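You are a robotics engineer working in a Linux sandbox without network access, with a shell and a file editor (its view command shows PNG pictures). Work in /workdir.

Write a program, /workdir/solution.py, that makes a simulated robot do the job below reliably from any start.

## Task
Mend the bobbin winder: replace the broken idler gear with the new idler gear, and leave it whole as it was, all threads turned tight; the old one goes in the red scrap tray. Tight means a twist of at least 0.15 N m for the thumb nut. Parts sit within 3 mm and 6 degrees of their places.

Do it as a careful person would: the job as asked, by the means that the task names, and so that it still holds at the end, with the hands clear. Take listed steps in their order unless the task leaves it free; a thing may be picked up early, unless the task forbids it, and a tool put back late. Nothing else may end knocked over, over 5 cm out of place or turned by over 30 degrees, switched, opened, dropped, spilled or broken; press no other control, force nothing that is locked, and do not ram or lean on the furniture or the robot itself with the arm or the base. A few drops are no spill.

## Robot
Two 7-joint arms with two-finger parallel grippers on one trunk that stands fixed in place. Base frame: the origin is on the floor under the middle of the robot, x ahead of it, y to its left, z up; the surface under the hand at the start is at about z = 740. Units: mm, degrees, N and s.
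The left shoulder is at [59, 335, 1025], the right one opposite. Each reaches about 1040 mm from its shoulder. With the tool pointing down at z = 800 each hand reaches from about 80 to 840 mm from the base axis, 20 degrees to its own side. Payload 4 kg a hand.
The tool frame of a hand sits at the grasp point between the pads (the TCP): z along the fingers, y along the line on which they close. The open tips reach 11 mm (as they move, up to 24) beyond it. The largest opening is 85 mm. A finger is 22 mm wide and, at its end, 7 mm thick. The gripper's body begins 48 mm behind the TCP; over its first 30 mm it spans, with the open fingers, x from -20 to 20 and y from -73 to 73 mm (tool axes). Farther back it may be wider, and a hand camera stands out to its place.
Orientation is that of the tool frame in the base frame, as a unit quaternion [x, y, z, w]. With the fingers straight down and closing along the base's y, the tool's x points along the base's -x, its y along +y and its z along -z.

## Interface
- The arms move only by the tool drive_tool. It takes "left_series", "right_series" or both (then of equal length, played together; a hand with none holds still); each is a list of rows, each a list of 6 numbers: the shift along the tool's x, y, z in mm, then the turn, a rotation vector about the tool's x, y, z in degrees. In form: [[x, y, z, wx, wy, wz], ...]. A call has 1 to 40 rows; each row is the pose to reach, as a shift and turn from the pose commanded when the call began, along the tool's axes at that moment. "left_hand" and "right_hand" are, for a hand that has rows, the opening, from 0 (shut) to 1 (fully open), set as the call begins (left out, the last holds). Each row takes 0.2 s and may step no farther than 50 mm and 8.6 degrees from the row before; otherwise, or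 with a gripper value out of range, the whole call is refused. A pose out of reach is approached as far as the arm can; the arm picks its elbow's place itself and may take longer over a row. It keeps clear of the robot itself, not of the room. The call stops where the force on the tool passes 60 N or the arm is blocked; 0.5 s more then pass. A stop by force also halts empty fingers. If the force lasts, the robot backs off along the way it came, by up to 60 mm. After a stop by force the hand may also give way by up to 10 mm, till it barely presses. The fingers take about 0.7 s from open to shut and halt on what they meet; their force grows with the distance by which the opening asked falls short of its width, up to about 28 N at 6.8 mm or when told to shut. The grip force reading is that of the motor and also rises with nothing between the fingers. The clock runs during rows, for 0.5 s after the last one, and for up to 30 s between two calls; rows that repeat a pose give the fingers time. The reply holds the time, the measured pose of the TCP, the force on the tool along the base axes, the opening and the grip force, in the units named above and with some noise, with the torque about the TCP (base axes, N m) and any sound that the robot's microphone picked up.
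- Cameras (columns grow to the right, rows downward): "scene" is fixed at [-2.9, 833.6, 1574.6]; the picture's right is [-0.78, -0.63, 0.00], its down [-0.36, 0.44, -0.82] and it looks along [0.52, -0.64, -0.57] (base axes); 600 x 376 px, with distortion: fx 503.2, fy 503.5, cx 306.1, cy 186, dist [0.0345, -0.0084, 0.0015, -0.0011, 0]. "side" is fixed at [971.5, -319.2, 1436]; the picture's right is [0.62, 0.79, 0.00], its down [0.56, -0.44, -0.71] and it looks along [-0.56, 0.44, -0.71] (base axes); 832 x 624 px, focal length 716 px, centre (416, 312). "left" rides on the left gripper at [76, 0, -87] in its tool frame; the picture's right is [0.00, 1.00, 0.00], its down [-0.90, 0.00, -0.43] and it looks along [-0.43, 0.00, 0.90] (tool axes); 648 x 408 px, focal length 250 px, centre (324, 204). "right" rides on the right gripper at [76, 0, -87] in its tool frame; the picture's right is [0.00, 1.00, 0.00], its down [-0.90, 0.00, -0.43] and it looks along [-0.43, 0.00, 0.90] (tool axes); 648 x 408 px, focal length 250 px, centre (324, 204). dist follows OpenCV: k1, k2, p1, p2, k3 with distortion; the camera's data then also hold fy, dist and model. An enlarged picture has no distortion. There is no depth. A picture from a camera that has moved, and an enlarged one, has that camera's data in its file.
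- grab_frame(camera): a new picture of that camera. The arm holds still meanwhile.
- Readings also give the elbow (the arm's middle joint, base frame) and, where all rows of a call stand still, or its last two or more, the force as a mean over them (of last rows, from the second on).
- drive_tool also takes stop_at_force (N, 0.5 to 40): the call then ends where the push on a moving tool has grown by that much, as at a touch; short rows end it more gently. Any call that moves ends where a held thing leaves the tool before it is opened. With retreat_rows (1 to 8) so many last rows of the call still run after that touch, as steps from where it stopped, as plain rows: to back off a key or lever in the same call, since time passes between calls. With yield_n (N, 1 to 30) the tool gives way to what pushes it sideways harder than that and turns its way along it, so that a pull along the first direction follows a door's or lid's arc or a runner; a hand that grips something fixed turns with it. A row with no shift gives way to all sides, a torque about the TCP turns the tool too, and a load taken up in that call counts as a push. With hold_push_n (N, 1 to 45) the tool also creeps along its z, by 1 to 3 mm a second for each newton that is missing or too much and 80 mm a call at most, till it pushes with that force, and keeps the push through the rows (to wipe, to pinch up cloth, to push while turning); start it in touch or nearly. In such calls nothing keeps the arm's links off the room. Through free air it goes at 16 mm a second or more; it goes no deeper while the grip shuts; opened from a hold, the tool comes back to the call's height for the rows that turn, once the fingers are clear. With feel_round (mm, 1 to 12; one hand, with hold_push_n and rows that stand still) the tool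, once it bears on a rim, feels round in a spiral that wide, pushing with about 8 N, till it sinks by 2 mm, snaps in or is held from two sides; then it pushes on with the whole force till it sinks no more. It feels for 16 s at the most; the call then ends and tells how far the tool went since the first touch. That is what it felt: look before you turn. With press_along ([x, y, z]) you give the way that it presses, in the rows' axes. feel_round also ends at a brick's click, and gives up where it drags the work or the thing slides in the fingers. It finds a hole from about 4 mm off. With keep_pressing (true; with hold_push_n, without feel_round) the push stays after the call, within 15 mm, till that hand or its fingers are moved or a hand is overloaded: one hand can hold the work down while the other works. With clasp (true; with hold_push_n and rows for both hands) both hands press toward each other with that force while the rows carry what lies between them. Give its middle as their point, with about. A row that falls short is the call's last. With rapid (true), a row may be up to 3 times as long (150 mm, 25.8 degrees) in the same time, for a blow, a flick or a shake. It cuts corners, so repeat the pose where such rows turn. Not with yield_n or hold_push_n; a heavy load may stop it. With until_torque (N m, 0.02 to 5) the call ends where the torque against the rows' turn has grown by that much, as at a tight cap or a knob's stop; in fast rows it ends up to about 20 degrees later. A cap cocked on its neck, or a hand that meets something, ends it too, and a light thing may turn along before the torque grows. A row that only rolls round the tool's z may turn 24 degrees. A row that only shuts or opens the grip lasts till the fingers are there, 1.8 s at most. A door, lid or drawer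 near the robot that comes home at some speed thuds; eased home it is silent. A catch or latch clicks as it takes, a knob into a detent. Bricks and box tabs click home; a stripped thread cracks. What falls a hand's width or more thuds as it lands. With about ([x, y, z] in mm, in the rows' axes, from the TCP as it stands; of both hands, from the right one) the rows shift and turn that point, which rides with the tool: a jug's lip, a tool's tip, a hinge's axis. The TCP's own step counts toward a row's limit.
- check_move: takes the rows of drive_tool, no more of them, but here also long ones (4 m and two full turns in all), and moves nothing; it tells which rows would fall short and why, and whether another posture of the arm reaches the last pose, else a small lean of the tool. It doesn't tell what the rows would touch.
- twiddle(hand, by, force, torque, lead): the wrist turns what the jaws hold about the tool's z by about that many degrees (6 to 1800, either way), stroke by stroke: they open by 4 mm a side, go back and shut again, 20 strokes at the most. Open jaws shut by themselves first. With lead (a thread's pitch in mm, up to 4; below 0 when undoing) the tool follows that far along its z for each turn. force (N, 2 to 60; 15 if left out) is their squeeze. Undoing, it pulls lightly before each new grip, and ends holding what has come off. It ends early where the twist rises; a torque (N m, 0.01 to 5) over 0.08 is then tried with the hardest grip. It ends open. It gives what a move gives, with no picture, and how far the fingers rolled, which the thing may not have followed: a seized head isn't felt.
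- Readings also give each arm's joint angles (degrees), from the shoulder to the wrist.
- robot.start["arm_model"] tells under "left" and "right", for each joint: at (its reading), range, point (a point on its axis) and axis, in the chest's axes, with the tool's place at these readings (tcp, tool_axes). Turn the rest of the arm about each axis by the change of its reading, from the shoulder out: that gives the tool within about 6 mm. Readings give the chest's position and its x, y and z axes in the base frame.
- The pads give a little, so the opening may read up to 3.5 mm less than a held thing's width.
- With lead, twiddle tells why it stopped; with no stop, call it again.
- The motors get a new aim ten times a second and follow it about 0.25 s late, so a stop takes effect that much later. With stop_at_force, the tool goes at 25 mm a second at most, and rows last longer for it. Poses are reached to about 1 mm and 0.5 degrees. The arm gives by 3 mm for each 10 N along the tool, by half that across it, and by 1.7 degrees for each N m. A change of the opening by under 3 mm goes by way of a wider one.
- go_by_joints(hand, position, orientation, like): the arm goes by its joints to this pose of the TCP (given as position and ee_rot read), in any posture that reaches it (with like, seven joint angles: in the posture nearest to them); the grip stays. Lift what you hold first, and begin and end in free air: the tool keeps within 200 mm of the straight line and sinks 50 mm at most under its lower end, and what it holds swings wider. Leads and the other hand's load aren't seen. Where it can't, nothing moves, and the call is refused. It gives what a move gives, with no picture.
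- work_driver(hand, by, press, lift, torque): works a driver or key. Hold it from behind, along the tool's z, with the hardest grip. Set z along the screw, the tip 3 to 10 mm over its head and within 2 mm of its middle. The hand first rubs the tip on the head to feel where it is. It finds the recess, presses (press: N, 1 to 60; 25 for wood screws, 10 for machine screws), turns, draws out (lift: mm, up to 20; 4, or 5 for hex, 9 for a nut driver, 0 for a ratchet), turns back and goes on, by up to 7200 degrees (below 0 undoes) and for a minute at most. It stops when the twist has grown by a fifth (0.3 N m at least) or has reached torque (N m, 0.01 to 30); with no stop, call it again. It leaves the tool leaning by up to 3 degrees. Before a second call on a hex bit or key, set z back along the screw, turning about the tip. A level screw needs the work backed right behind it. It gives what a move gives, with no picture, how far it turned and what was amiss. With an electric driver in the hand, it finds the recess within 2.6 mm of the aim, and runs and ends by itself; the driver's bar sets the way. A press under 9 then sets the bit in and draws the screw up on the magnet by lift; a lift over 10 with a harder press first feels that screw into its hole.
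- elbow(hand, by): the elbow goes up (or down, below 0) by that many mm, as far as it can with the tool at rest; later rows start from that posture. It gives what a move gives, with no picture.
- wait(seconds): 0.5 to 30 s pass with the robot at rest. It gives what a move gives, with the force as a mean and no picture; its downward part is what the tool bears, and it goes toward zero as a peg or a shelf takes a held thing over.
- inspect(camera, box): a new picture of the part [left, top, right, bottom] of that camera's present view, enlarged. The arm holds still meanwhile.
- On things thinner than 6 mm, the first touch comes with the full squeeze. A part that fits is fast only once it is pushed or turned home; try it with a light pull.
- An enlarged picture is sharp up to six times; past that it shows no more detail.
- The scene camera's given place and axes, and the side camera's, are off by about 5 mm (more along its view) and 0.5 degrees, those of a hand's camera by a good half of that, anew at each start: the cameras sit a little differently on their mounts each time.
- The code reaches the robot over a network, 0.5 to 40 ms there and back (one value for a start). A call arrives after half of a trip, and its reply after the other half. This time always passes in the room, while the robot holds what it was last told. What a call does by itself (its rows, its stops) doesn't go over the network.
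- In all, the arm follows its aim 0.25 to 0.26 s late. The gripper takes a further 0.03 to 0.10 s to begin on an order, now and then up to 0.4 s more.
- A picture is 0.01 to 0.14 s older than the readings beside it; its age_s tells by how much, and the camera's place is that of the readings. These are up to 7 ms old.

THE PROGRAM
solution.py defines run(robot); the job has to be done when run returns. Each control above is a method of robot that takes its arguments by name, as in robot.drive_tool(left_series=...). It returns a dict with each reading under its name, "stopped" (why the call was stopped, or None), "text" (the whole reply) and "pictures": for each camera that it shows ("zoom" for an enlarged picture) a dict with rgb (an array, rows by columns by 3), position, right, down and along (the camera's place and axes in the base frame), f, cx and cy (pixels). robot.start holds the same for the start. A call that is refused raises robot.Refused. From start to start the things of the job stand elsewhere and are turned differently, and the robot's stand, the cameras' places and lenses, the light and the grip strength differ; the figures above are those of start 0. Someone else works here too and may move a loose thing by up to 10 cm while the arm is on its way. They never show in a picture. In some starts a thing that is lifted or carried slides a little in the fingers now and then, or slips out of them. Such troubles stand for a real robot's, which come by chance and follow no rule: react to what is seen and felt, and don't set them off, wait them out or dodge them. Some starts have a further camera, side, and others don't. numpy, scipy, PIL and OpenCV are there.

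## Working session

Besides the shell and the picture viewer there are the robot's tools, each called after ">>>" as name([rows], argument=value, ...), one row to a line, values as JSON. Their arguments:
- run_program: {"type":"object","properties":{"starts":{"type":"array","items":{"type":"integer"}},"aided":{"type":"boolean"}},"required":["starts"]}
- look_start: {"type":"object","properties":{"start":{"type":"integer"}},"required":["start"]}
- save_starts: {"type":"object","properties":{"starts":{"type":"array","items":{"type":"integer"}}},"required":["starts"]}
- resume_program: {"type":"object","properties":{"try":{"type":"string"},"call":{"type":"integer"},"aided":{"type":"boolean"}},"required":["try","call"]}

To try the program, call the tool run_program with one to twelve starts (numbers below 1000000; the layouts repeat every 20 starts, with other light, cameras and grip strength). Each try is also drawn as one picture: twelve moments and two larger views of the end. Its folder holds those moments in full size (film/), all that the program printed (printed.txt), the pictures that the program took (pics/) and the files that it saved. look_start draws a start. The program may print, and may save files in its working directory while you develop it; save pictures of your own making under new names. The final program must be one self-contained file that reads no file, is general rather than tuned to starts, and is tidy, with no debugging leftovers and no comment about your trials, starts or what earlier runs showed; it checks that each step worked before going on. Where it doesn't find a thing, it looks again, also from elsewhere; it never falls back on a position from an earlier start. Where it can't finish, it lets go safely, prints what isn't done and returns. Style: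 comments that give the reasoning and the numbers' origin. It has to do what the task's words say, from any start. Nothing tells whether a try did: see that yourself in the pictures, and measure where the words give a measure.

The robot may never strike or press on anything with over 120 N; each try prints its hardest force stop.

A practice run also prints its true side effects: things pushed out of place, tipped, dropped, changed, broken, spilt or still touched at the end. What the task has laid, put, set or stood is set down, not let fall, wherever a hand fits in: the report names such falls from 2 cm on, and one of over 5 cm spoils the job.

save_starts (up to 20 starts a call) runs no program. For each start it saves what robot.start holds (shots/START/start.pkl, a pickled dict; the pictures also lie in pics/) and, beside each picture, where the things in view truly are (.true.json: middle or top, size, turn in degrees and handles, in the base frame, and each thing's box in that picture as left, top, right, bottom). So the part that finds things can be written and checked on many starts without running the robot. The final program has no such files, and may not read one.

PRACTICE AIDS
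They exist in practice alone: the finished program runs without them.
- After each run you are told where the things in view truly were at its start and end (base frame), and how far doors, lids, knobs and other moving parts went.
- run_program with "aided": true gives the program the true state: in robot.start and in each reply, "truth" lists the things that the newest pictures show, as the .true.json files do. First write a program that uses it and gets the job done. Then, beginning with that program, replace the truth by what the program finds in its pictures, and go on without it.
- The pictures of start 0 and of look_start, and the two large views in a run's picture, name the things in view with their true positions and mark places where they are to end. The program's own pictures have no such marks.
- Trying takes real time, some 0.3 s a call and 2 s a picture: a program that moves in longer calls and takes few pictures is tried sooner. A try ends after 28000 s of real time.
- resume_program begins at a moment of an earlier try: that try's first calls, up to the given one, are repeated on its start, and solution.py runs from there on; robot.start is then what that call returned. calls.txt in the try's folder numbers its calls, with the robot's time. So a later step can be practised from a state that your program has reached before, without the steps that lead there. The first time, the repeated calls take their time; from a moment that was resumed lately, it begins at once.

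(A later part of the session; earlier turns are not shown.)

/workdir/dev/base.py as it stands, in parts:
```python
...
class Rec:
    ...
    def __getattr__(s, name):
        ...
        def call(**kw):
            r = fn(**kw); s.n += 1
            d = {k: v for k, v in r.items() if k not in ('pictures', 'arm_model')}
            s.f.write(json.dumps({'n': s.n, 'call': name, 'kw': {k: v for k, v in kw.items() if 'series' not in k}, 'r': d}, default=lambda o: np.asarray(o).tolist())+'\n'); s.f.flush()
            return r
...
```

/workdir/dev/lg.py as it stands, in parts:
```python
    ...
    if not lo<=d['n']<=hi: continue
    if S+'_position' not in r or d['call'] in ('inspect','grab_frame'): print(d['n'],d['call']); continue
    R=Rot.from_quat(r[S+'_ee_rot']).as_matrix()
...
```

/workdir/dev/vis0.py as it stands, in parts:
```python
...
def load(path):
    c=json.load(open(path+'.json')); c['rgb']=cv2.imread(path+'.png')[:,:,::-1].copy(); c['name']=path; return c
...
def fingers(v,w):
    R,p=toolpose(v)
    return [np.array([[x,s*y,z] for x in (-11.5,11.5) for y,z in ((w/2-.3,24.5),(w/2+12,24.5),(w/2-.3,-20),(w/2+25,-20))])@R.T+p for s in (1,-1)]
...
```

View /workdir/v/m.jpg

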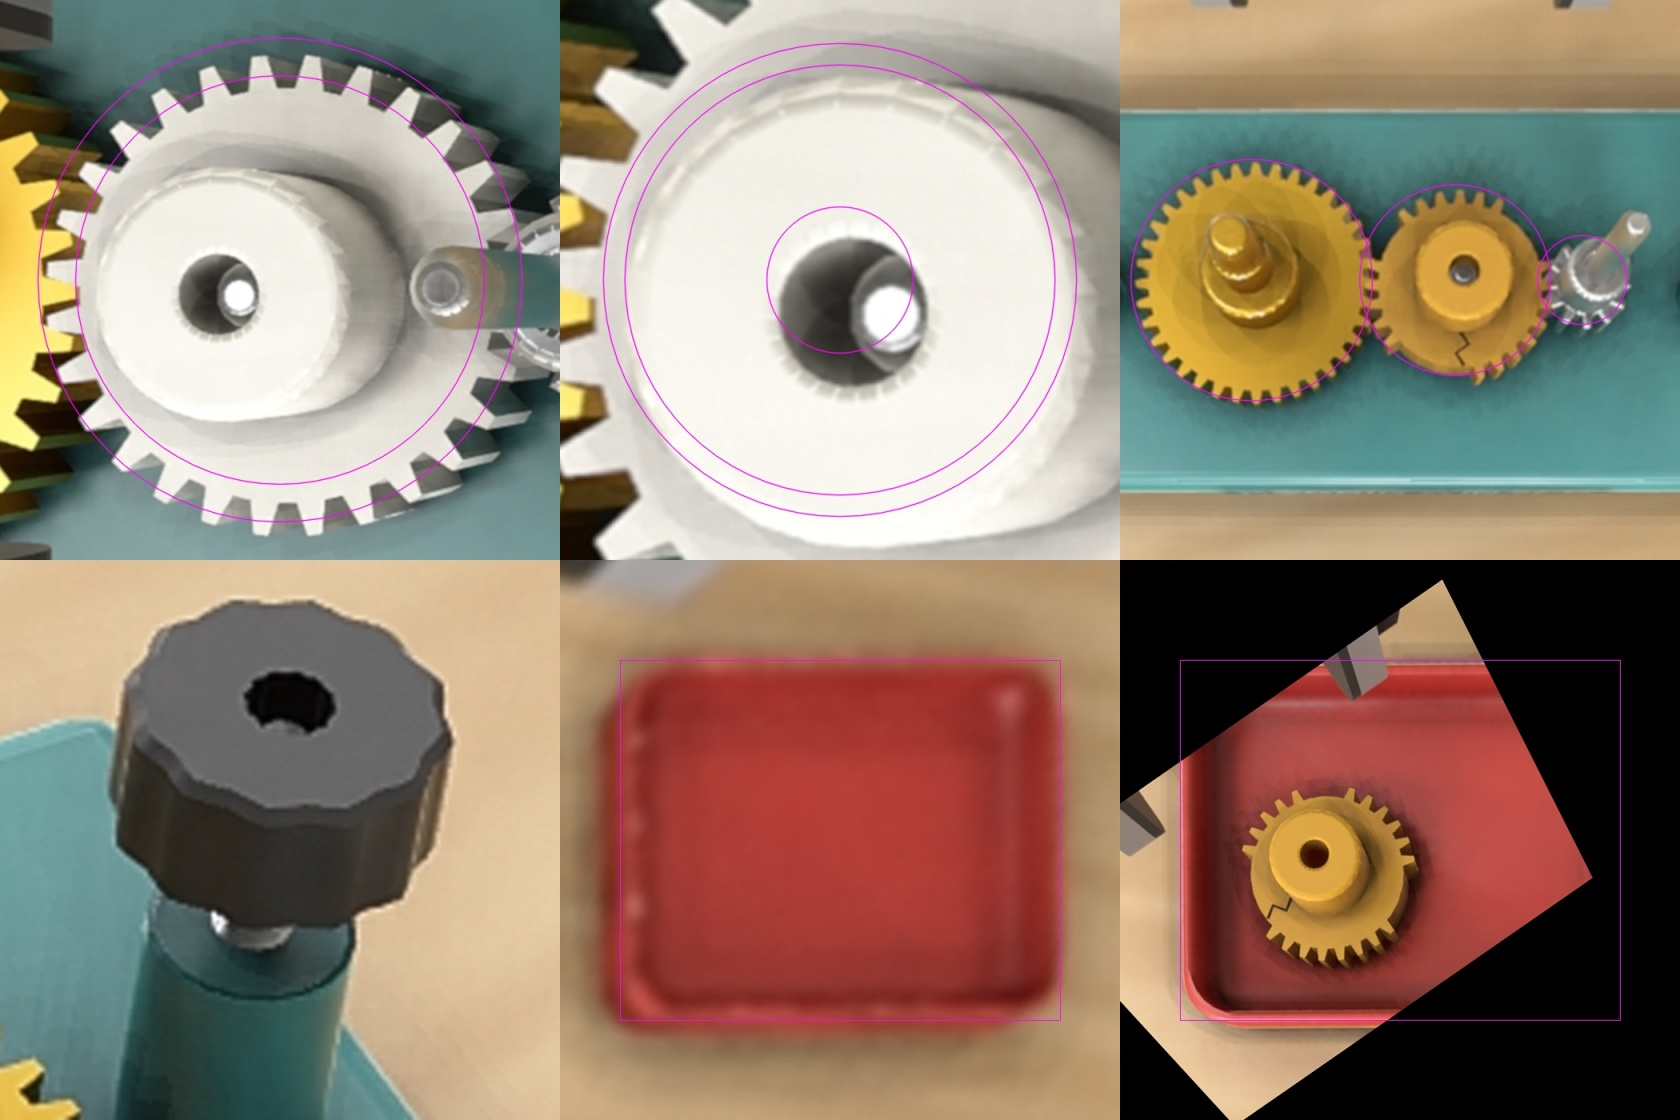

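```bash
mkdir -p /workdir/src; cd /workdir/src; cat > a_shapes.py <<'E'
"""Mend the bobbin winder: swap its broken idler gear for the new one.

The crank, both thumb nuts and the bridge plate come off and are laid aside,
the broken gear goes in the red tray, the new one on its pin, and the rest goes
back on in reverse order. The left arm does all the work and its hand camera
all the measuring: the known outline of a thing is fitted to the edges in a
picture. Each step is checked by sight or feel before the next begins.

Units are mm, degrees, N and N m. A pose is a 4 x 4 matrix in the base frame.
"""
import math
from functools import cached_property, lru_cache

import cv2
import numpy as np
from numpy.linalg import inv, norm
from scipy.ndimage import maximum_filter1d, minimum_filter1d
from scipy.spatial import ConvexHull
from scipy.spatial.transform import Rotation


class Trouble(Exception):
    """A step went wrong in a way that another attempt may put right."""


class Stuck(Exception):
    """The job can't be finished."""


# ---------------------------------------------------------------- poses

def shift(x=0., y=0., z=0.):
    pose = np.eye(4)
    pose[:3, 3] = x, y, z
    return pose


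def turn(x=0., y=0., z=0.):
    """The pose of a rotation vector in degrees."""
    pose = np.eye(4)
    pose[:3, :3] = Rotation.from_rotvec([x, y, z], degrees=True).as_matrix()
    return pose


def as_row(pose):
    """Shift and rotation vector of a pose: a row for drive_tool."""
    return np.r_[pose[:3, 3], Rotation.from_matrix(pose[:3, :3]).as_rotvec(degrees=True)]


def apply(pose, points):
    return np.asarray(points, float) @ pose[:3, :3].T + pose[:3, 3]


def moved_to(pose, place):
    return shift(*(np.asarray(place) - pose[:3, 3])) @ pose


def wrap(angle, period=360.):
    return (angle + period / 2) % period - period / 2


def heading(pose):
    """Turn about the vertical, read off the y axis, which a lean leaves alone."""
    return math.degrees(math.atan2(-pose[0, 1], pose[1, 1]))


def tilt(pose):
    return math.degrees(math.acos(np.clip(pose[2, 2], -1, 1)))


def apart(a, b):
    return norm(a[:3, 3] - b[:3, 3])


def downward(place, yaw, lean=0.):
    """A tool pose with the fingers down; a lean above 0 lifts the camera's side."""
    return shift(*place) @ turn(z=yaw) @ turn(y=180 + lean)


def grid(*sides):
    return np.stack(np.meshgrid(*sides, indexing='ij'), -1).reshape(-1, len(sides)).astype(float)


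def span(reach, step):
    count = int(reach / step)
    return np.arange(-count, count + 1) * step


# ---------------------------------------------------------------- shapes

def ring(radius, z, x=0., y=0., corners=32):
    angle = np.arange(corners) * 2 * math.pi / corners
    return np.c_[x + radius * np.cos(angle), y + radius * np.sin(angle), np.full(corners, z)]


def lathe(profile, x=0., y=0., corners=32):
    """Corners of a round body, from its (radius, z) pairs."""
    return np.vstack([ring(radius, z, x, y, corners) for radius, z in profile])


def slab(half_x, half_y, profile):
    """Corners of a box with round ends; the halves reach to the roundings' middles."""
    return np.vstack([lathe(profile, x, y, 12) for x, y in grid((-half_x, half_x), (-half_y, half_y))])


def teeth(z):
    """An idler's rim: 28 teeth of module 1.5, 2.9 wide at the root and 1.4 at the tip."""
    tooth = [[19.1, -1.45, z], [22.45, -.7, z], [22.45, .7, z], [19.1, 1.45, z]]
    return np.vstack([apply(turn(z=k * TOOTH), tooth) for k in range(28)])


class Solid:
    """A convex body. Its silhouette is looked for if it has a tint (see TINTS)."""

    def __init__(self, points, tint=None):
        hull = ConvexHull(points)
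        self.points, self.tint = hull.points[hull.vertices], tint
        self.planes = np.unique(hull.equations.round(4), axis=0)

    def outside(self, points):
        """How far each point lies outside each face."""
        return points @ self.planes[:, :3].T + self.planes[:, 3]

    def hides(self, eye, points, grown):
        """Which lines of sight pass through the body, grown by that many mm."""
        near, far = self.outside(points) - grown, self.outside(eye) - grown
        crossing = near / np.where(near == far, 1e-9, near - far)
        enter = np.where(near >= far, crossing, 0).max(1)
        leave = np.where(near < far, crossing, 1).min(1)
        return np.maximum(enter, 0) < np.minimum(leave, 1)


class Shape:
    """Solids, and sharp rims on their faces as (corners, 1 if facing up or -1 if down)."""

    def __init__(self, solids, rims=()):
        self.solids, self.rims = solids, rims
        self.points = np.vstack([solid.points for solid in solids])
        self.middle = (self.points.min(0) + self.points.max(0)) / 2
        self.radius = norm(self.points - self.middle, axis=1).max()

    @cached_property
    def skin(self):
        """Points some 5 mm apart all over the surface, to check clearances with."""
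        points = [self.points]
        for solid in self.solids:
            low, high = solid.points.min(0), solid.points.max(0)
            cells = grid(*(np.linspace(a, b, int((b - a) / 5) + 2) for a, b in zip(low, high)))
            depth = solid.outside(cells).max(1)
            points.append(cells[(depth < .1) & (depth > -4)])
        return np.vstack(points)


# The sizes are those of this make of winder, as measured on its parts. A part's
# origin is the middle of its underside. The bed's x runs along the row of gears
# from the drive gear to the spindle.
TOOTH = 360 / 28
STUDS, DRIVE, PIN, SPINDLE = (-77., 75.), -35., 13., 43.
BED_TOP, TRAY_FLOOR, TRAY_RIM = 22., 4., 16.
EDGE = [(4.6 * math.cos(a), 4.6 * math.sin(a)) for a in np.radians([0, 22.5, 45, 67.5, 85])]
BED = Shape(
    [Solid(slab(90.06, 43.12, [(r, z) for r, h in EDGE for z in (7.4 - h, 17.4 + h)]), 'teal')]
    + [Solid(lathe([(radius, BED_TOP), (radius, top)], x, corners=12)) for x, radius, top in (
        (STUDS[0], 7.5, 46), (STUDS[0], 3, 66), (STUDS[1], 7.5, 46), (STUDS[1], 3, 66),
        (DRIVE, 28.5, 32), (DRIVE, 11, 45), (DRIVE, 6, 56), (DRIVE, 4, 65), (PIN, 3, 39.5),
        (SPINDLE, 10.5, 32), (SPINDLE, 6, 45), (SPINDLE, 3, 72))])
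TRAY = Shape([Solid(slab(43, 33, [(10, 0), (12, 14), (11, TRAY_RIM)]), 'any')])
GEAR = Shape(
    [Solid(lathe([(19.1, 0), (19.1, 10)])), Solid(lathe([(11, 10), (11, 21.2), (10.2, 22)]), 'any')],
    [(teeth(10), 1), (ring(3.45, 21.8), 1), (teeth(0), -1), (ring(3.45, .2), -1)])
PLATE = Shape(
    [Solid(grid((-88, 88), (-13, 13), (0, 8)))],
    [(rim, facing) for z, facing in ((8, 1), (0, -1)) for rim in (
        np.array([[-88, -13, z], [88, -13, z], [88, 13, z], [-88, 13, z]], float),
        ring(3.7, z, -76), ring(6.75, z, -34), ring(3.8, z, 44), ring(3.7, z, 76))])
NUT = Shape([Solid(lathe([(10.9, 2.9), (11.9, 3.9), (11.9, 15), (10.9, 16)]), 'dark'),
             Solid(lathe([(7, 0), (7, 2.9)], corners=16))])
CRANK = Shape(
    [Solid(lathe([(10.2, 0), (11, .8), (11, 23.7), (10.2, 24.5)]), 'any'),
     Solid(grid((-5.8, 5.8), (-41.7, 0), (20, 23.5)), 'any'),
     Solid(lathe([(4.5, 23.5), (7.1, 29.5), (8.3, 42), (5, 47.2)], y=-36, corners=24), 'any')],
    [(ring(10.2, 24.5), 1)])


def fingertips(opening):
    """How far the tips reach past the TCP: they swing on links of 57 mm, 24 at the most."""
    return 24 - 57.15 + math.sqrt(57.15 ** 2 - (opening / 2 - 6) ** 2)


@lru_cache(maxsize=None)
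def hand_shape(opening):
    """The hand in tool axes: pads, fingers, links, then body, camera and wrist."""
    pad, tip = opening / 2, fingertips(opening)
    solids = []
    for side in (1, -1):
        solids += [Solid(points * [1, side, 1]) for points in (
            grid((-11, 11), (pad, pad + 7.5), (tip - 38, tip)),
            np.vstack([grid((-8, 8), (pad + 7, pad + 14), (tip - 18,)),
                       grid((-13, 13), (pad, pad + 22), (tip - 48,))]),
            np.vstack([grid((-19, 19), (pad, pad + 27), (tip - 42,)),
                       grid((-20, 20), (8, min(73, pad + 50)), (-78,))]))]
    return Shape(solids + [Solid(grid((-20, 20), (-38, 38), (-78, -48))),
                           Solid(lathe([(38, -78), (50, -130), (50, -250)], corners=12))])


# The camera's housing, left out of the hand because it hides nothing from its own lens.
HOUSING = Shape([Solid(grid((50, 105), (-25, 25), (-130, -78)))])
E
cat > b_vision.py <<'E'


# ---------------------------------------------------------------- seeing

# The hand camera's nominal place on the tool, from the robot's description.
MOUNT = shift(76.2, 0, -87) @ turn(y=-25.5) @ turn(z=90)
# The table's wood, the grey card for the white balance.
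WOOD = np.array([215., 175., 125.])
# Weights of red, green and blue by which a solid is brighter than what is round
# it. With 'any' a step of either sign in any colour counts as its edge.
TINTS = {'teal': np.array([-1., 1., 0.]), 'dark': np.full(3, -1 / 3), 'any': None}
# How far (mm and degrees, one sigma) a fit may shift and turn a thing that lies still.
RESTING = (10, 10, 0, 0, 0, 10)
FIXED = (0,) * 6


class View:
    """One picture of the hand camera, and what the hand hid in it."""

    def __init__(self, picture, camera, opening):
        self.camera = camera
        self.image = cv2.GaussianBlur((picture['rgb'] * camera.gains).astype(np.float32), (0, 0), .7)
        self.size = np.array(self.image.shape[1::-1])
        axes = np.array([picture['right'], picture['down'], picture['along']]).T
        self.given = shift(*picture['position'])
        self.given[:3, :3] = Rotation.from_matrix(axes).as_matrix()
        self.tool = self.given @ inv(MOUNT)
        self.hand = hand_shape(round(opening))
        # cx and cy count from the picture's corner, array indices from the first pixel's middle.
        self.f, self.centre = picture['f'], np.array([picture['cx'], picture['cy']]) - .5
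        self.fields = {}

    @property
    def pose(self):
        return self.given @ self.camera.error

    def project(self, points):
        """Pixels of points, and the mm that a pixel covers at each."""
        seen = apply(inv(self.pose), points)
        scale = np.maximum(seen[..., 2], 1.) / self.f
        return self.centre + seen[..., :2] / scale[..., None], scale

    def sample(self, image, pixels):
        pixels = pixels.astype(np.float32)
        return cv2.remap(image, pixels[..., 0], pixels[..., 1], cv2.INTER_LINEAR)

    def shows(self, points, others):
        """Which points are in the picture and not behind the hand or one of the others."""
        pixels, _ = self.project(points)
        shown = ((pixels > 4) & (pixels < self.size - 5)).all(1)
        for shape, pose in [(self.hand, self.tool), *others]:
            shown[shown] = ~self.hidden(shape, pose, points[shown], .5)
        return shown

    def hidden(self, shape, pose, points, grown):
        back = inv(pose)
        eye, points = apply(back, self.pose[:3, 3]), apply(back, points)
        rays = (points - eye) / norm(points - eye, axis=1, keepdims=True)
        near = norm(np.cross(rays, shape.middle - eye), axis=1) < shape.radius + 1
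        hidden = np.zeros(len(points), bool)
        if near.any():
            hidden[near] = np.any([solid.hides(eye, points[near], grown) for solid in shape.solids], 0)
        return hidden

    def outline(self, shape, pose, others):
        """Points on the shape's visible edges, their outward normals in the picture, their tints."""
        loops = []
        for solid in shape.solids:
            if solid.tint:
                corners = apply(pose, solid.points)
                hull = cv2.convexHull(self.project(corners)[0].astype(np.float32), returnPoints=False)
                loops.append((corners[hull[:, 0]], solid.tint))
        eye = apply(inv(pose), self.pose[:3, 3])
        loops += [(apply(pose, rim), 'any') for rim, facing in shape.rims if facing * (eye[2] - rim[0, 2]) > 0]
        points, normals, tints = [], [], []
        for corners, tint in loops:
            corners = np.vstack([corners, corners[:1]])
            sides = np.diff(self.project(corners)[0], axis=0)
            run = np.r_[0, np.cumsum(norm(sides, axis=1))]
            # A sample every 4 pixels, 300 on a loop at the most.
            at = np.linspace(0, run[-1], int(np.clip(run[-1] / 4, 8, 300)) + 2)[1:-1]
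            along = sides[np.searchsorted(run, at) - 1]
            points.append(np.transpose([np.interp(at, run, axis) for axis in corners.T]))
            normals.append(along[:, ::-1] * [1, -1] / norm(along, axis=1, keepdims=True))
            tints += [tint] * len(at)
        points, normals, tints = np.vstack(points), np.vstack(normals), np.array(tints)
        keep = self.shows(points, others)
        keep[keep] = ~self.hidden(shape, pose, points[keep], -.4)
        return points[keep], normals[keep], tints[keep]

    def edges(self, points, normals, tints, reach):
        """How far out along each normal the likeliest edge lies (mm; nan if there is none)."""
        pixels, scale = self.project(points)
        reach = max(reach / np.median(scale), 1.5)
        steps = span(reach + 2, .5)
        lines = pixels[:, None] + steps[:, None] * normals[:, None]
        across = normals[:, None, ::-1] * [1, -1]
        colours = sum(self.sample(self.image, lines + k * across) for k in (-1.5, 0, 1.5)) / 3
        change, steps = colours[:, :-4] - colours[:, 4:], steps[3:-3]
        strength = norm(change, axis=2) / math.sqrt(3)
        for name, weights in TINTS.items():
            if weights is not None:
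                strength[tints == name] = change[tints == name] @ weights
        before, here, after = strength[:, :-2], strength[:, 1:-1], strength[:, 2:]
        # Under 4 levels a step is grain. A near weak edge may beat a far strong one.
        merit = np.sqrt(np.abs(here)) * np.exp(-.5 * (steps / reach) ** 2)
        merit *= (here >= before) & (here > after) & (here > 4)
        best = np.arange(len(merit)), merit.argmax(1)
        bend = np.minimum(before[best] - 2 * here[best] + after[best], -1e-6)
        offset = steps[best[1]] + .25 * (before[best] - after[best]) / bend
        return np.where(merit[best] > 0, offset * scale, np.nan)

    def directions(self, blur):
        """Cosine and sine of twice the edges' direction, fading to 0 where there is no edge."""
        if blur not in self.fields:
            smooth = cv2.GaussianBlur(self.image, (0, 0), blur)
            down, right = np.gradient(smooth * blur, axis=(0, 1))
            xx, yy, xy = (right * right).sum(2), (down * down).sum(2), (right * down).sum(2)
            self.fields[blur] = np.dstack([xx - yy, 2 * xy]) / (xx + yy + 60)[..., None]
        return self.fields[blur]

    def colour(self, name):
        """The pixels of a colour class, by hue (degrees), saturation and brightness."""
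        hue, strong, bright = cv2.split(cv2.cvtColor(self.image, cv2.COLOR_RGB2HSV))
        bright = bright / np.percentile(bright, 70)
        return {'teal': (hue > 150) & (hue < 200) & (strong > .25) & (bright > .2),
                'blue': (hue > 200) & (hue < 250) & (strong > .3) & (bright > .2),
                'red': (abs(wrap(hue)) < 14) & (strong > .48) & (bright > .2),
                'orange': (hue > 24) & (hue < 56) & (strong > .6) & (bright > .2),
                'pale': (strong < .2) & (bright > .6),
                'dark': (strong < .3) & (bright < .5)}[name]


def vote(view, shape, pose, shifts, others):
    """The shift of a pose that lays most of its outline along edges, and how well it does."""
    points, normals, _ = view.outline(shape, pose, others)
    if len(points) < 12:
        return 0., pose
    every = len(points) // 150 + 1
    points, (across, down) = points[::every], normals[::every].T
    pixels, scale = view.project(points + shifts[:, None])
    # The blur bridges the gap between one shift and the next.
    gap = norm(shifts[1] - shifts[0]) if len(shifts) > 1 else .5
    field = view.sample(view.directions(max(1, round(.6 * gap / scale[0].mean()))), pixels)
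    merit = (field[..., 0] * (across ** 2 - down ** 2) + field[..., 1] * 2 * across * down).mean(1)
    return merit.max(), shift(*shifts[merit.argmax()]) @ pose


def refine(views, shape, start, freedom, others, axes=np.eye(3), mount=FIXED, reaches=(1.5, 1.5, 1., .6, .4)):
    """Fit a pose to the edges by least squares, with the camera's mount if that is free.

    Returns the pose and the share of its outline that lies on an edge in the worst view.
    """
    camera, error = views[0].camera, views[0].camera.error
    pose, change = start, np.zeros(12)
    prior = np.diag(np.maximum(np.r_[freedom, mount], 1e-4) ** -2.)
    for reach in reaches:
        slopes, gaps, pixel, shares = [], [], [], []
        for view in views:
            points, normals, tints = view.outline(shape, pose, others)
            if len(points) < 12:
                return start, 0.
            gap, scale = view.edges(points, normals, tints, reach), view.project(points)[1]
            shares.append(np.mean(np.abs(gap) < np.maximum(.35, .8 * scale)))
            seen = apply(inv(view.pose), points)
            pull = np.c_[normals, -(normals * seen[:, :2]).sum(1) / seen[:, 2]]
            world = pull @ view.pose[:3, :3].T
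            slope = np.c_[world @ axes, np.radians(np.cross(points - pose[:3, 3], world) @ axes),
                          -pull, -np.radians(np.cross(seen, pull))]
            found = np.isfinite(gap)
            slopes.append(slope[found])
            gaps.append(gap[found])
            pixel.append(scale[found])
        slopes, gaps, pixel = np.vstack(slopes), np.concatenate(gaps), np.concatenate(pixel)
        step = np.zeros(12)
        for _ in range(4):
            # Neighbouring samples err alike, so each counts as good to 0.5 mm only.
            stray = (gaps - slopes @ step) / np.maximum(reach / 3, .4 * pixel)
            weighted = slopes.T / ((1 + stray ** 2) * np.maximum(.5, pixel) ** 2)
            step = np.linalg.solve(weighted @ slopes + prior, weighted @ gaps - prior @ change)
        change += step
        pose = moved_to(turn(*axes @ change[3:6]) @ start, start[:3, 3] + axes @ change[:3])
        if any(mount):
            camera.error = error @ shift(*change[6:9]) @ turn(*change[9:])
    return pose, min(shares)


def locate(view, shape, guesses, shifts, freedom, others, axes=np.eye(3)):
    """The best fit of a shape near any of the guessed poses, and its share of edges found."""
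    votes = sorted((vote(view, shape, guess, shifts, others) for guess in guesses), key=lambda v: -v[0])
    fits = [refine([view], shape, pose, freedom, others, axes) for _, pose in votes[:3]]
    best = max(fits, key=lambda fit: fit[1])
    DEV.fit(view, shape, guesses, shifts, freedom, others, axes, best)  #DEV
    return best


class Camera:
    """The left hand's camera, with the error of its mount and its white balance."""

    def __init__(self, robot, arm):
        self.robot, self.arm = robot, arm
        self.error, self.gains = np.eye(4), np.ones(3)
        # The wood fills most of the upper half of the first picture; the hand is in the lower.
        self.wide = View(robot.start['pictures']['left'], self, 85)

    def balance(self):
        rgb = self.robot.grab_frame(camera='left')['pictures']['left']['rgb']
        rows, columns = rgb.shape[:2]
        wood = np.median(rgb[rows // 5:rows // 2, columns // 6:-columns // 6].reshape(-1, 3), axis=0)
        self.gains = WOOD / np.maximum(wood, 1)

    def look(self, points=None):
        """A new picture: the whole view, or enlarged round some points."""
        if points is None:
            picture = self.robot.grab_frame(camera='left')['pictures']['left']
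        else:
            self.wide.given = self.arm.pose @ MOUNT
            pixels, size = self.wide.project(points)[0], self.wide.size
            low, high = np.clip(pixels.min(0), 0, size), np.clip(pixels.max(0), 0, size)
            # Enlarging more than six times shows nothing new.
            half = size / 2 * np.clip(((high - low) / size).max(), 1 / 6, 1)
            middle = np.clip((low + high) / 2, half, size - half)
            box = [int(round(side)) for side in (*(middle - half), *(middle + half))]
            picture = self.robot.inspect(camera='left', box=box)['pictures']['zoom']
        view = View(picture, self, self.arm.opening)
        DEV.shot(view)  #DEV
        self.arm.believe(view.tool)
        return view
E
cat > z_dev.py <<'E'


import json as _json, pickle as _pickle, time as _time
class _Dev:
    def __init__(s): s.f = None; s.n = 0; s.k = 0; s.nfit = 0; s.t = 0; s.last = {}; s.fits = []
    def open(s): s.f = open('notes.txt', 'w'); s.g = open('log.txt', 'w')
    def note(s, *a):
        if s.f:
            print(s.n, s.t, *[np.round(x, 2).tolist() if isinstance(x, (np.ndarray, float, np.floating)) else x for x in a], file=s.f); s.f.flush()
    def shot(s, view): view.k = s.k
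    def name(s, shape): return next((k for k, v in globals().items() if v is shape), '?')
    def pose(s, T): return '(%.1f %.1f %.1f | %.1f t%.1f)' % (*T[:3, 3], heading(T), tilt(T))
    def draw(s, view, shape, pose, others):
        im = np.clip(view.image[:, :, ::-1], 0, 255).astype(np.uint8).copy()
        P, n, t = view.outline(shape, pose, others)
        if len(P):
            g = view.edges(P, n, t, .4); uv, sc = view.project(P)
            for p, ok in zip(uv, np.abs(g) < np.maximum(.35, .8 * sc)):
                cv2.circle(im, tuple(np.round(p * 16).astype(int).tolist()), 16, (0, 255, 0) if ok else (0, 0, 255), -1, cv2.LINE_AA, 4)
        return im
    def fit(s, view, shape, guesses, shifts, freedom, others, axes, best):
        s.lastfit = (view, shape, best[0], others)
        if not s.f: return
        s.nfit += 1; d = best[0][:3, 3] - guesses[0][:3, 3]
        s.note('   fit', s.nfit, s.name(shape), 'pic', view.k, s.pose(best[0]), 'score %.2f' % best[1], 'd', axes.T @ d)
        im = s.draw(view, shape, best[0], others); cv2.putText(im, '%d %s %.2f' % (s.nfit, s.name(shape), best[1]), (4, 400), 0, .6, (255, 0, 255), 2)
        cv2.imwrite('fit%03d.jpg' % s.nfit, im, [cv2.IMWRITE_JPEG_QUALITY, 80])
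        s.fits.append(dict(k=view.k, opening=view.opening if hasattr(view, 'opening') else None, error=view.camera.error, gains=view.camera.gains, shape=s.name(shape), guesses=guesses, shifts=shifts.astype(np.float16), freedom=freedom, others=[(s.name(a), b) for a, b in others], axes=axes, best=best))
    def close(s): _pickle.dump(s.fits, open('fits.pkl', 'wb'))
    def truth(s, *names):
        s.note('      truth', [(t['name'], t['centre'], t['yaw'], t['tilt'], t['foot_top_z']) for t in s.last.get('truth', []) if 'centre' in t and any(n in t['name'] for n in names)])
    def wrap(s, robot):
        s.open()
        class R:
            start = robot.start; Refused = robot.Refused
            def __getattr__(_, name):
                fn = getattr(robot, name)
                def call(**kw):
                    r = fn(**kw); s.n += 1; s.t = r.get('time', s.t); s.last = r
                    if name in ('inspect', 'grab_frame'): s.k += 1
                    d = {k: v for k, v in r.items() if k not in ('pictures', 'arm_model')}
                    s.g.write(_json.dumps({'n': s.n, 'call': name, 'kw': {k: (v if 'series' not in k else [len(v), v[-1]]) for k, v in kw.items()}, 'r': d}, default=lambda o: np.asarray(o).tolist()) + '\n'); s.g.flush()
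                    if name not in ('inspect', 'grab_frame'):
                        ex = [l[:160] for l in r['text'].split('\n') if l and not l.startswith(('left_', 'right_', 'chest', 'time', 'left joints', 'right joints'))]
                        if ex: s.note('      >', name, ex, 'F', r.get('left_contact_force'), 'o', r.get('left_opening'))
                    return r
                return call
        return R()
DEV = _Dev()
E
python3 - <<'E'
import pickle
d=pickle.load(open('/workdir/shots/0/start.pkl','rb')); print(d.keys()); print({k:v for k,v in d['pictures']['left'].items() if k!='rgb'}); print(d['arm_model']['left'])
E
```

```text
dict_keys(['stopped', 'text', 'time', 'left_position', 'left_ee_rot', 'left_contact_force', 'left_wrist_torque', 'left_opening', 'left_grasp_force', 'left_joint angles', 'left_elbow', 'right_position', 'right_ee_rot', 'right_contact_force', 'right_wrist_torque', 'right_opening', 'right_grasp_force', 'right_joint angles', 'right_elbow', 'chest position', 'chest axes', 'pictures', 'arm_model'])
{'position': array([ 410.1,  242.5, 1100.9]), 'right': array([-1.e-03,  1.e+00, -4.e-04]), 'down': array([0.9022, 0.0011, 0.4314]), 'along': array([ 4.314e-01,  1.000e-04, -9.022e-01]), 'f': 249.7, 'cx': 324.0, 'cy': 204.0, 'age_s': 0.03}
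{'at': [-9.69, 22.03, -30.4, 88.68, 11.48, 72.42, 157.61], 'range': [[-175.0, 175.0], [-126.0, 126.0], [-175.0, 175.0], [2.0, 145.0], [-175.0, 175.0], [-117.0, 117.0], [-175.0, 175.0]], 'point': [[60.0, 330.0, -128.4], [59.1, 335.3, 0.0], [135.8, 354.9, 195.0], [211.5, 362.2, 391.3], [393.3, 280.7, 329.5], [486.6, 242.1, 297.5], [486.5, 242.0, 130.1]], 'axis': [[0.0, 0.0, -1.0], [-0.1683, 0.9857, 0.0], [0.3697, 0.0631, 0.927], [0.3172, 0.9292, -0.1898], [0.8816, -0.3626, -0.302], [0.3804, 0.9248, 0.0001], [0.0, 0.0001, -1.0]], 'slides': [False, False, False, False, False, False, False], 'tcp': [486.5, 242.0, -12.0], 'tool_axes': [[-1.0, -0.0004, 0.0], [-0.0004, 1.0, 0.0001], [0.0, 0.0001, -1.0]]}
```

```bash
cd /workdir/src; cat > c_arm.py <<'E'


# ---------------------------------------------------------------- moving

FULL_OPENING = 85.
# mm that the arm gives for each newton along the tool, from the robot's description.
GIVE = .3


class Arm:
    """One arm. Moves are planned from the measured pose, so errors don't add up."""

    def __init__(self, robot, side):
        self.robot, self.side, self.reply = robot, side, robot.start
        joint = np.array(robot.start['arm_model'][side]['point'][1])
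        self.shoulder = np.array(robot.start['chest position']) + joint @ np.array(robot.start['chest axes'])
        self.slant, self.offset = np.eye(4), np.zeros(3)

    def read(self, name):
        return np.array(self.reply[f'{self.side}_{name}'], float)

    @property
    def opening(self):
        return float(np.clip(self.read('opening'), 0, FULL_OPENING))

    @property
    def reading(self):
        pose = shift(*self.read('position'))
        pose[:3, :3] = Rotation.from_quat(self.read('ee_rot')).as_matrix()
        return pose

    @property
    def pose(self):
        return moved_to(self.slant @ self.reading, self.read('position') + self.offset)

    def believe(self, pose):
        """Tie the readings to the tool's pose in the newest picture; they differ by up to 1 mm."""
        self.offset = pose[:3, 3] - self.read('position')
        self.slant = moved_to(pose @ inv(self.reading), (0, 0, 0))

    def easy_yaw(self, place):
        """The yaw at which the last joint is in the middle of its range, elbow up."""
        x, y = (place - self.shoulder)[:2]
        return 172 + 1.15 * math.degrees(math.atan2(y, x))

    def yaw(self, pose):
        """A pose's yaw, counted so that turning to it never crosses the last joint's stop."""
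        easy = self.easy_yaw(pose[:3, 3])
        return easy + wrap(heading(pose) - easy)

    def reaches(self, pose):
        """The wrist lies 310 behind the TCP; the arm's links of 421 and 314 span 243 to 735."""
        stretch = norm(apply(pose, (0, 0, -310)) - self.shoulder)
        return 290 < stretch < 708 and abs(self.yaw(pose) - self.easy_yaw(pose[:3, 3])) < 155

    def between(self, start, end, step, swing):
        """Poses from start (left out) to end, at most step mm and swing degrees apart."""
        yaw = self.yaw(end) - self.yaw(start)
        rest = as_row(inv(start) @ turn(z=-yaw) @ end)[3:]
        count = math.ceil(max(apart(start, end) / step, (abs(yaw) + norm(rest)) / swing, 1))
        return [moved_to(turn(z=yaw * t) @ start @ turn(*rest * t), start[:3, 3] * (1 - t) + end[:3, 3] * t)
                for t in np.arange(1, count + 1) / count]

    def drive(self, rows, opening=None, **options):
        """One call of drive_tool; returns why it stopped, or None."""
        options[f'{self.side}_series'] = np.asarray(rows, float).tolist()
        if opening is not None:
            options[f'{self.side}_hand'] = opening / FULL_OPENING
        self.reply = self.robot.drive_tool(**options)
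        return self.reply['stopped']

    def follow(self, poses, step=40., swing=8., pause=0, **options):
        """Go through the poses, after that many still rows; returns why it stopped, or None."""
        way = [self.pose] * pause
        for start, end in zip([self.pose, *poses], poses):
            way += self.between(start, end, step, swing)
        for first in range(0, len(way), 40):
            back = inv(self.pose)
            stopped = self.drive([as_row(back @ pose) for pose in way[first:first + 40]], **options)
            if stopped:
                return stopped
        return None

    def settle(self, goal):
        """Nudge the tool onto a pose; the joints' friction leaves it up to 2 mm off."""
        for _ in range(5):
            error = as_row(inv(self.pose) @ goal)
            if norm(error[:2]) < .2 and abs(error[2]) < .5 and norm(error[3:]) < .2:
                break
            self.follow([goal])
        DEV.note('   settled', _, as_row(inv(self.pose) @ goal))  #DEV

    def set_fingers(self, opening):
        self.drive([np.zeros(6)] * 2, opening)

    def ease(self):
        """Take off what the tool still presses with after a touch, but for 1 N."""
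        push = self.read('contact_force')[2] - 1
        if push > 1:
            self.follow([shift(z=GIVE * push) @ self.pose])

    def unwind(self, goal, joints):
        """Go to a pose high in free air in a known posture, whatever posture the arm is in."""
        try:
            self.reply = self.robot.go_by_joints(
                hand=self.side, position=goal[:3, 3].tolist(), like=list(joints),
                orientation=Rotation.from_matrix(goal[:3, :3]).as_quat().tolist())
        except self.robot.Refused as why:
            DEV.note('go_by_joints refused', why)  #DEV
            self.follow([moved_to(self.pose, goal[:3, 3])])
        DEV.note('unwound', self.side, self.read('position'), self.read('joint angles'))  #DEV
E
cat > d_bench.py <<'E'


# ---------------------------------------------------------------- the things on the table

# The table seen from above, in cells of 2 mm.
CELL, CORNER = 2., np.array([0., -600.])
CELLS = (grid(np.arange(550), np.arange(750)) * CELL + CORNER).reshape(550, 750, 2)


def cells_of(points):
    return np.clip(np.round((points[..., :2] - CORNER) / CELL), 0, np.array(CELLS.shape[:2]) - 1).astype(np.int32)


def rested(pose, shape, height):
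    """The pose, moved up or down till the shape's lowest point is at that height."""
    return shift(z=height - apply(pose, shape.points)[:, 2].min()) @ pose


class Thing:
    """Something to keep track of. Its pose is kept relative to what carries it.

    area: mm2 of its colour seen from above; period: the turn after which it looks the same;
    sure: the share of its outline that has to be found; rest: how it lies on a flat surface.
    """

    def __init__(self, name, shape, colour, area, period, sure, rest=np.eye(4)):
        self.name, self.shape, self.colour, self.area = name, shape, colour, area
        self.period, self.sure, self.rest = period, sure, rest
        self.carrier = self.local = None

    @property
    def pose(self):
        return self.local if self.carrier is None else self.carrier.pose @ self.local

    def put(self, pose, carrier=None):
        self.carrier = carrier
        self.local = pose if carrier is None else inv(carrier.pose) @ pose


class Part(Thing):
    """A part of the winder.

    seat: its place on the bed; pin: the top of what it slides onto; width: where it is gripped;
    tips: the height over its underside to which the fingers reach down; yaw: the tool's on the bed.
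    """

    def __init__(self, *thing, seat, pin, width, tips, yaw, **more):
        super().__init__(*thing, **more)
        self.seat, self.pin, self.width, self.tips, self.yaw = seat, pin, width, tips, yaw
        self.round = self.period < 180

    @property
    def open(self):
        """The opening that leaves 4.5 mm on each side."""
        return self.width + 9


class Bench:
    """What is where, and how to find it in a picture."""

    def __init__(self, arm, camera):
        self.arm, self.camera = arm, camera
        # The height that the task gives; calibrate() measures it.
        self.table = 740.
        self.leaflet = np.zeros(CELLS.shape[:2], np.float32)
        self.bed = Thing('winder', BED, 'teal', 12000, 180, .5)
        self.tray = Thing('red tray', TRAY, 'red', 9800, 180, .5)
        self.dish = Thing('blue dish', TRAY, 'blue', 9800, 180, .5)
        # The crank's hub is gripped with the knob away from the camera. Laid down, it tips
        # onto the end of its arm. The others are gripped across the row of gears.
        self.crank = Part('crank', CRANK, 'pale', 600, 360, .45, rest=turn(x=31.7),
                          seat=shift(DRIVE, 0, 56), pin=65, width=22, tips=5, yaw=270)
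        self.plate = Part('bridge plate', PLATE, 'pale', 4400, 360, .5,
                          seat=shift(-1, 0, 46), pin=72, width=26, tips=-8, yaw=180)
        self.nuts = [Part('thumb nut', NUT, 'dark', 550, 3, .5,
                          seat=shift(x, 0, 54), pin=66, width=23, tips=1.5, yaw=270) for x in STUDS]
        self.old, self.new = (Part(name, GEAR, colour, 1400, TOOTH, sure,
                                   seat=shift(PIN, 0, 22), pin=39.5, width=22, tips=11, yaw=180)
                              for name, colour, sure in (('broken gear', 'orange', .35), ('new gear', 'pale', .45)))
        self.things = [self.bed, self.tray, self.dish, self.crank, self.plate, *self.nuts, self.old, self.new]

    def known(self, *but):
        return [thing for thing in self.things if thing.local is not None and thing not in but]

    def others(self, thing):
        return [(other.shape, other.pose) for other in self.known(thing)]

    def heights(self, margin, *but):
        """How high things stand in each cell or within the margin of it; held things left out."""
        bodies = [apply(thing.pose, solid.points) for thing in self.known(*but) if thing.carrier is not self.arm
                  for solid in thing.shape.solids]
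        top = np.zeros_like(self.leaflet)
        for body in sorted(bodies, key=lambda points: points[:, 2].max()):
            cv2.fillConvexPoly(top, cv2.convexHull(cells_of(body)[:, ::-1].copy()), body[:, 2].max() - self.table)
        kernel = np.ones((2 * round(margin / CELL) + 1,) * 2, np.uint8)
        return cv2.dilate(np.maximum(top, self.leaflet), kernel) + self.table

    def from_above(self, view, mask, height):
        """A mask of a picture, laid out in cells as if all it shows were at that height."""
        pixels, _ = view.project(np.dstack([CELLS, np.full(CELLS.shape[:2], self.table + height)]))
        return view.sample(mask.astype(np.float32), np.clip(pixels, -9, 9999)) > .5

    def unexplained(self, view, colour, thing=None):
        """The pixels of a colour, but for those of the hand and of other known parts."""
        mask = view.colour(colour).astype(np.uint8)
        bodies = [(view.tool, solid) for solid in view.hand.solids]
        for other in self.known(thing):
            # A part may lie on the bed's slab or in a tray, so these stay open to view.
            bodies += [(other.pose, solid) for solid in other.shape.solids[not isinstance(other, Part):]]
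        for pose, solid in bodies:
            pixels = np.clip(view.project(apply(pose, solid.points))[0], -9999, 9999)
            hull = cv2.convexHull(pixels.round().astype(np.int32))
            cv2.fillConvexPoly(mask, hull, 0)
            cv2.polylines(mask, [hull], True, 0, 5)
        return mask

    def map_leaflet(self, view):
        """Note the room taken by the leaflet: a big white sheet that leans back at 57 degrees."""
        sheet = self.from_above(view, self.unexplained(view, 'pale'), 0)
        sheet[CELLS[..., 0] < self.bed.pose[0, 3]] = False
        _, labels, stats, _ = cv2.connectedComponentsWithStats(sheet.astype(np.uint8))
        for label in np.flatnonzero(stats[1:, cv2.CC_STAT_AREA] * CELL ** 2 > 12000) + 1:
            foot = np.where(labels == label, CELLS[..., 0], 1e4).min(0)
            # The fingers hide its corners, so it is taken as 50 mm wider on each side.
            foot = minimum_filter1d(foot, round(100 / CELL))
            self.leaflet = np.maximum(self.leaflet, np.clip((CELLS[..., 0] - foot) * 1.55, 0, 270), dtype=np.float32)

    def blobs(self, thing, view):
        """Where there are patches of a thing's colour and about its size, the likeliest first."""
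        patch = self.from_above(view, self.unexplained(view, thing.colour, thing), 12) & (self.leaflet < 30)
        # The plate cuts the bed's colour in two, so patches near each other are joined.
        reach = np.ones((2 * round(thing.shape.radius / 8 / CELL) + 1,) * 2, np.uint8)
        count, labels = cv2.connectedComponents(cv2.dilate(patch.astype(np.uint8), reach))
        share = np.bincount(labels[patch], minlength=count) * CELL ** 2 / thing.area
        likely = sorted(np.flatnonzero((share > .2) & (share < 3)), key=lambda label: abs(math.log(share[label])))
        return [CELLS[patch & (labels == label)].mean(0) for label in likely[:4]]

    def support(self, place, thing):
        """What a thing would lie on at a place (None for the table), and at what height."""
        for other, half, height in ((self.bed, (95, 48), BED_TOP), (self.tray, (50, 40), TRAY_FLOOR),
                                    (self.dish, (50, 40), TRAY_FLOOR)):
            if other in self.known(thing) and (abs(apply(inv(other.pose), (*place, 0))[:2]) < half).all():
                return other, self.table + height
        return None, self.table

    def look_at(self, shape, pose, slack):
        """An enlarged picture of a shape and that many mm round it."""
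        points = apply(pose, shape.points)
        return self.camera.look((points[::3, None] + grid((-slack, slack), (-slack, slack), (0,))).reshape(-1, 3))

    def spot(self, thing, view):
        """Look closer at each patch of a thing's colour till its outline fits. True if it does."""
        gap = np.clip(thing.shape.radius / 30, .6, 2.5)
        shifts = grid(span(12.5 * gap, gap), span(12.5 * gap, gap), (0,))
        for place in self.blobs(thing, view):
            carrier, height = self.support(place, thing)
            centred = thing.rest @ shift(*-thing.shape.middle)
            guesses = [rested(shift(*place) @ turn(z=yaw) @ centred, thing.shape, height)
                       for yaw in np.arange(0, thing.period, 3.3)]
            size = thing.shape.radius + 12.5 * gap
            close = self.camera.look(grid((-size, size), (-size, size), (0,)) + (*place, height + 10))
            pose, share = locate(close, thing.shape, guesses, shifts, RESTING, self.others(thing))
            if share > thing.sure:
                if thing is self.bed:
                    pose = self.right_way_round(close, pose)
                thing.put(pose, carrier)
                return True
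        return False

    def right_way_round(self, view, pose):
        """The bed's outline fits both ways; the big brass gear tells which end is which."""
        brass = view.colour('orange').astype(np.float32)

        def share(way):
            return view.sample(brass, view.project(apply(way, ring(23, 32, DRIVE)))[0][None]).mean()
        DEV.note('   brass', share(pose), share(pose @ turn(z=180)))  #DEV
        return max((pose, pose @ turn(z=180)), key=share)

    def check(self, thing, slack=6., turns=None):
        """Measure a thing anew if it is within slack mm of where it was. True if it is."""
        believed = thing.pose
        if turns is None:
            turns = span(min(thing.period / 2, 7), 3.2)
        guesses = [moved_to(turn(z=angle) @ believed, believed[:3, 3]) for angle in turns]
        view = self.look_at(thing.shape, believed, slack + 3)
        shifts = grid(span(slack, slack / 11), span(slack, slack / 11), (0,))
        pose, share = locate(view, thing.shape, guesses, shifts, RESTING, self.others(thing))
        if share > thing.sure:
            thing.put(pose, thing.carrier)
        return share > thing.sure

    def height_on_pin(self, part):
        """How far over its seat a part stands on its pin, as seen; None if it isn't there."""
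        seat = self.bed.pose @ part.seat
        view = self.look_at(part.shape, seat, 8)
        guesses = [seat @ turn(z=angle) for angle in span(min(part.period / 2, 7), 3.2)]
        # The holes leave a part some 0.4 mm of play on its pin.
        pose, share = locate(view, part.shape, guesses, grid((0,), (0,), np.arange(-1, 14, .7)),
                             (.3, .3, 5, 0, 0, 5), self.others(part))
        if share < part.sure:
            return None
        part.put(pose, self.bed)
        return pose[2, 3] - seat[2, 3]

    def sight_in_hand(self, part, fresh):
        """Measure how a part sits in the fingers. True if it is seen there.

        One picture hardly tells a shift along the line of sight. Just after the grip the part's
        height is known, so the picture gives its place across; later it can only have slid down.
        """
        view = self.look_at(part.shape, part.pose, 6)
        pose, axes = part.pose, self.arm.pose[:3, :3]
        if fresh:
            guesses = [moved_to(turn(z=angle) @ pose, pose[:3, 3]) for angle in span(min(part.period / 2, 7), 3.2)]
            shifts, freedom = grid(span(3, .5), span(1, .5), (0,)) @ axes.T, (2, 1, .1, .1, .2, 5)
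        else:
            pads = self.arm.pose @ shift(z=18)
            guesses = [pads @ turn(y=angle) @ inv(pads) @ pose for angle in (0, -4, 4, -8, 8, -12, 12)]
            shifts, freedom = grid((0,), (0,), -np.arange(-1, 16, .5)), (.15, .15, 3, .2, 3, 1)
        pose, share = locate(view, part.shape, guesses, shifts, freedom, [], axes)
        DEV.note('   in hand', part.name, 'change', as_row(inv(self.arm.pose) @ pose @ inv(part.local)), 'local', DEV.pose(inv(self.arm.pose) @ pose))  #DEV
        if share > part.sure:
            part.put(pose, self.arm)
        return share > part.sure
E
cat > e_job.py <<'E'


# ---------------------------------------------------------------- the job

# From 370 mm over the table the camera sees all that the arm can reach. The joint angles are
# the elbow-up posture there, and the right arm waits beside its shoulder, out of the way.
OVERVIEW, OVERVIEW_JOINTS = downward((400, 130, 1110), 0), (3, 14, -37, 82, 9, 87, 140)
RIGHT_REST, RIGHT_JOINTS = downward((330, -420, 1130), 90), (15, 5, 0, 85, 0, 90, 100)
LOOKOUTS = [OVERVIEW, downward((400, 130, 1110), 180), downward((400, 380, 1080), 90), downward((440, -60, 1050), 90)]
# From this far back a part lies in the middle of the picture, clear of the fingers.
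BACK = 45.
# A nut rides on its thread's start 6 mm over its seat: six turns of 1 mm pitch, or 12 strokes.
THREAD, STROKE, STROKES = 6., 180., 12
# Twice the twist that the task asks for; the pads slip on the nut at about 0.45 N m.
TIGHT = .3
# A touch. The loose winder starts to slide at 5 N, so guarded moves stop short of that.
TOUCH = 3.


class Job:
    def __init__(self, robot):
        self.arm, self.right = Arm(robot, 'left'), Arm(robot, 'right')
        self.camera = Camera(robot, self.arm)
        self.bench = Bench(self.arm, self.camera)
        self.front = None

    def steps(self):
        bench = self.bench
        first, second = bench.nuts
        return [('find the things', self.survey),
                ('take off the crank', lambda: self.transfer(bench.crank, self.park)),
                ('take off the first nut', lambda: self.transfer(first, self.park)),
                ('take off the second nut', lambda: self.transfer(second, self.park)),
                ('take off the bridge plate', lambda: self.transfer(bench.plate, self.lay_on_dish)),
                ('put the broken gear in the tray', lambda: self.transfer(bench.old, self.scrap)),
                ('fit the new gear', lambda: self.transfer(bench.new, self.mount)),
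                ('put the bridge plate back', lambda: self.transfer(bench.plate, self.mount)),
                ('put the first nut back', lambda: self.transfer(first, self.mount)),
                ('turn the first nut tight', lambda: self.tighten(first)),
                ('put the second nut back', lambda: self.transfer(second, self.mount)),
                ('turn the second nut tight', lambda: self.tighten(second)),
                ('put the crank back', lambda: self.transfer(bench.crank, self.mount))]

    # ---- getting about

    @property
    def held(self):
        return next((thing for thing in self.bench.things if thing.carrier is self.arm), None)

    def load(self, opening):
        """Points on the hand and on what it holds, in tool axes."""
        points = [hand_shape(round(opening)).skin, HOUSING.skin]
        if self.held:
            points.append(apply(self.held.local, self.held.shape.skin))
        return np.vstack(points)

    @staticmethod
    def clearance(pose, points, heights):
        points = apply(pose, points)
        return (points[:, 2] - heights[tuple(cells_of(points).T)]).min()

    def travel(self, goal, opening=None):
        """Go to a pose over all that is in the way; a part is carried low and gently."""
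        arm, start = self.arm, self.arm.pose
        margin, pace = (12, dict(step=25, swing=8)) if self.held else (20, dict(step=45, swing=20, rapid=True))
        way = [start, *arm.between(start, goal, pace['step'], pace['swing'])]
        heights, points = self.bench.heights(margin), self.load(max(arm.opening, opening or 0))
        least = np.array([pose[2, 3] + margin - self.clearance(pose, points, heights) for pose in way])
        # The arm lags and cuts corners, so it rises a row early and sinks a row late.
        least = maximum_filter1d(least, 3)
        way = [shift(z=max(0, z - pose[2, 3])) @ pose for pose, z in zip(way, least)] + [goal]
        way = [pose for last, pose in zip([start, *way], way) if not np.allclose(last, pose, atol=1e-3)] or [goal]
        DEV.note('  travel', DEV.pose(goal), len(way), 'top', max(p[2, 3] for p in way))  #DEV
        stopped = arm.follow(way, opening=opening, **pace)
        self.check_grip()
        if stopped or apart(arm.pose, goal) > 8:
            raise Trouble(f'the hand fell short of its goal ({stopped})')

    def check_grip(self):
        part = self.held
        # The pads give, so the opening may read 3.5 mm less than the part's width.
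        if part and self.arm.opening < part.width - 5:
            part.put(part.pose)
            raise Trouble(f'the {part.name} has left the fingers')

    def choose(self, options, opening, margins, *but):
        """The cheapest of some (cost, tool pose) that is in reach and has room round it."""
        options = [pose for _, pose in sorted(options, key=lambda option: option[0])
                   if self.arm.reaches(pose) and self.arm.reaches(pose @ shift(z=-BACK))]
        points = self.load(opening)
        for margin in margins:
            heights = self.bench.heights(margin, *but)
            for pose in options:
                if self.clearance(pose, points, heights) > -.5:
                    DEV.note('   chose', DEV.pose(pose), 'margin', margin)  #DEV
                    return pose
        return None

    def swing(self, pose):
        """A small cost for turning the hand to a pose and for nearing the last joint's stop."""
        yaw = self.arm.yaw(pose)
        return .05 * abs(yaw - self.arm.yaw(self.arm.pose)) + .03 * abs(yaw - self.arm.easy_yaw(pose[:3, 3]))

    # ---- finding things

    def survey(self):
        bench = self.bench
        self.right.unwind(RIGHT_REST, RIGHT_JOINTS)
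        self.arm.unwind(OVERVIEW, OVERVIEW_JOINTS)
        self.camera.balance()
        self.find(bench.bed)
        for part in (bench.crank, bench.plate, *bench.nuts, bench.old):
            part.put(bench.bed.pose @ part.seat, bench.bed)
        bench.map_leaflet(self.camera.look())
        self.calibrate()
        self.travel(OVERVIEW)
        view = self.camera.look()
        missing = [thing for thing in (bench.tray, bench.dish, bench.new) if not bench.spot(thing, view)]
        for thing in missing:
            self.find(thing)
        # The floor has the table's colour, so nothing is laid nearer than something already stands.
        self.front = min(apply(thing.pose, thing.shape.points)[:, 0].min() for thing in bench.known())
        DEV.note('survey', [(t.name, DEV.pose(t.pose)) for t in (bench.bed, bench.tray, bench.dish, bench.new)], 'front', self.front); DEV.truth('bed', 'tray', 'dish', 'idler')  #DEV

    def find(self, thing):
        """Search for a thing, first from where the hand is and then from elsewhere."""
        for lookout in (None, *LOOKOUTS):
            if lookout is not None:
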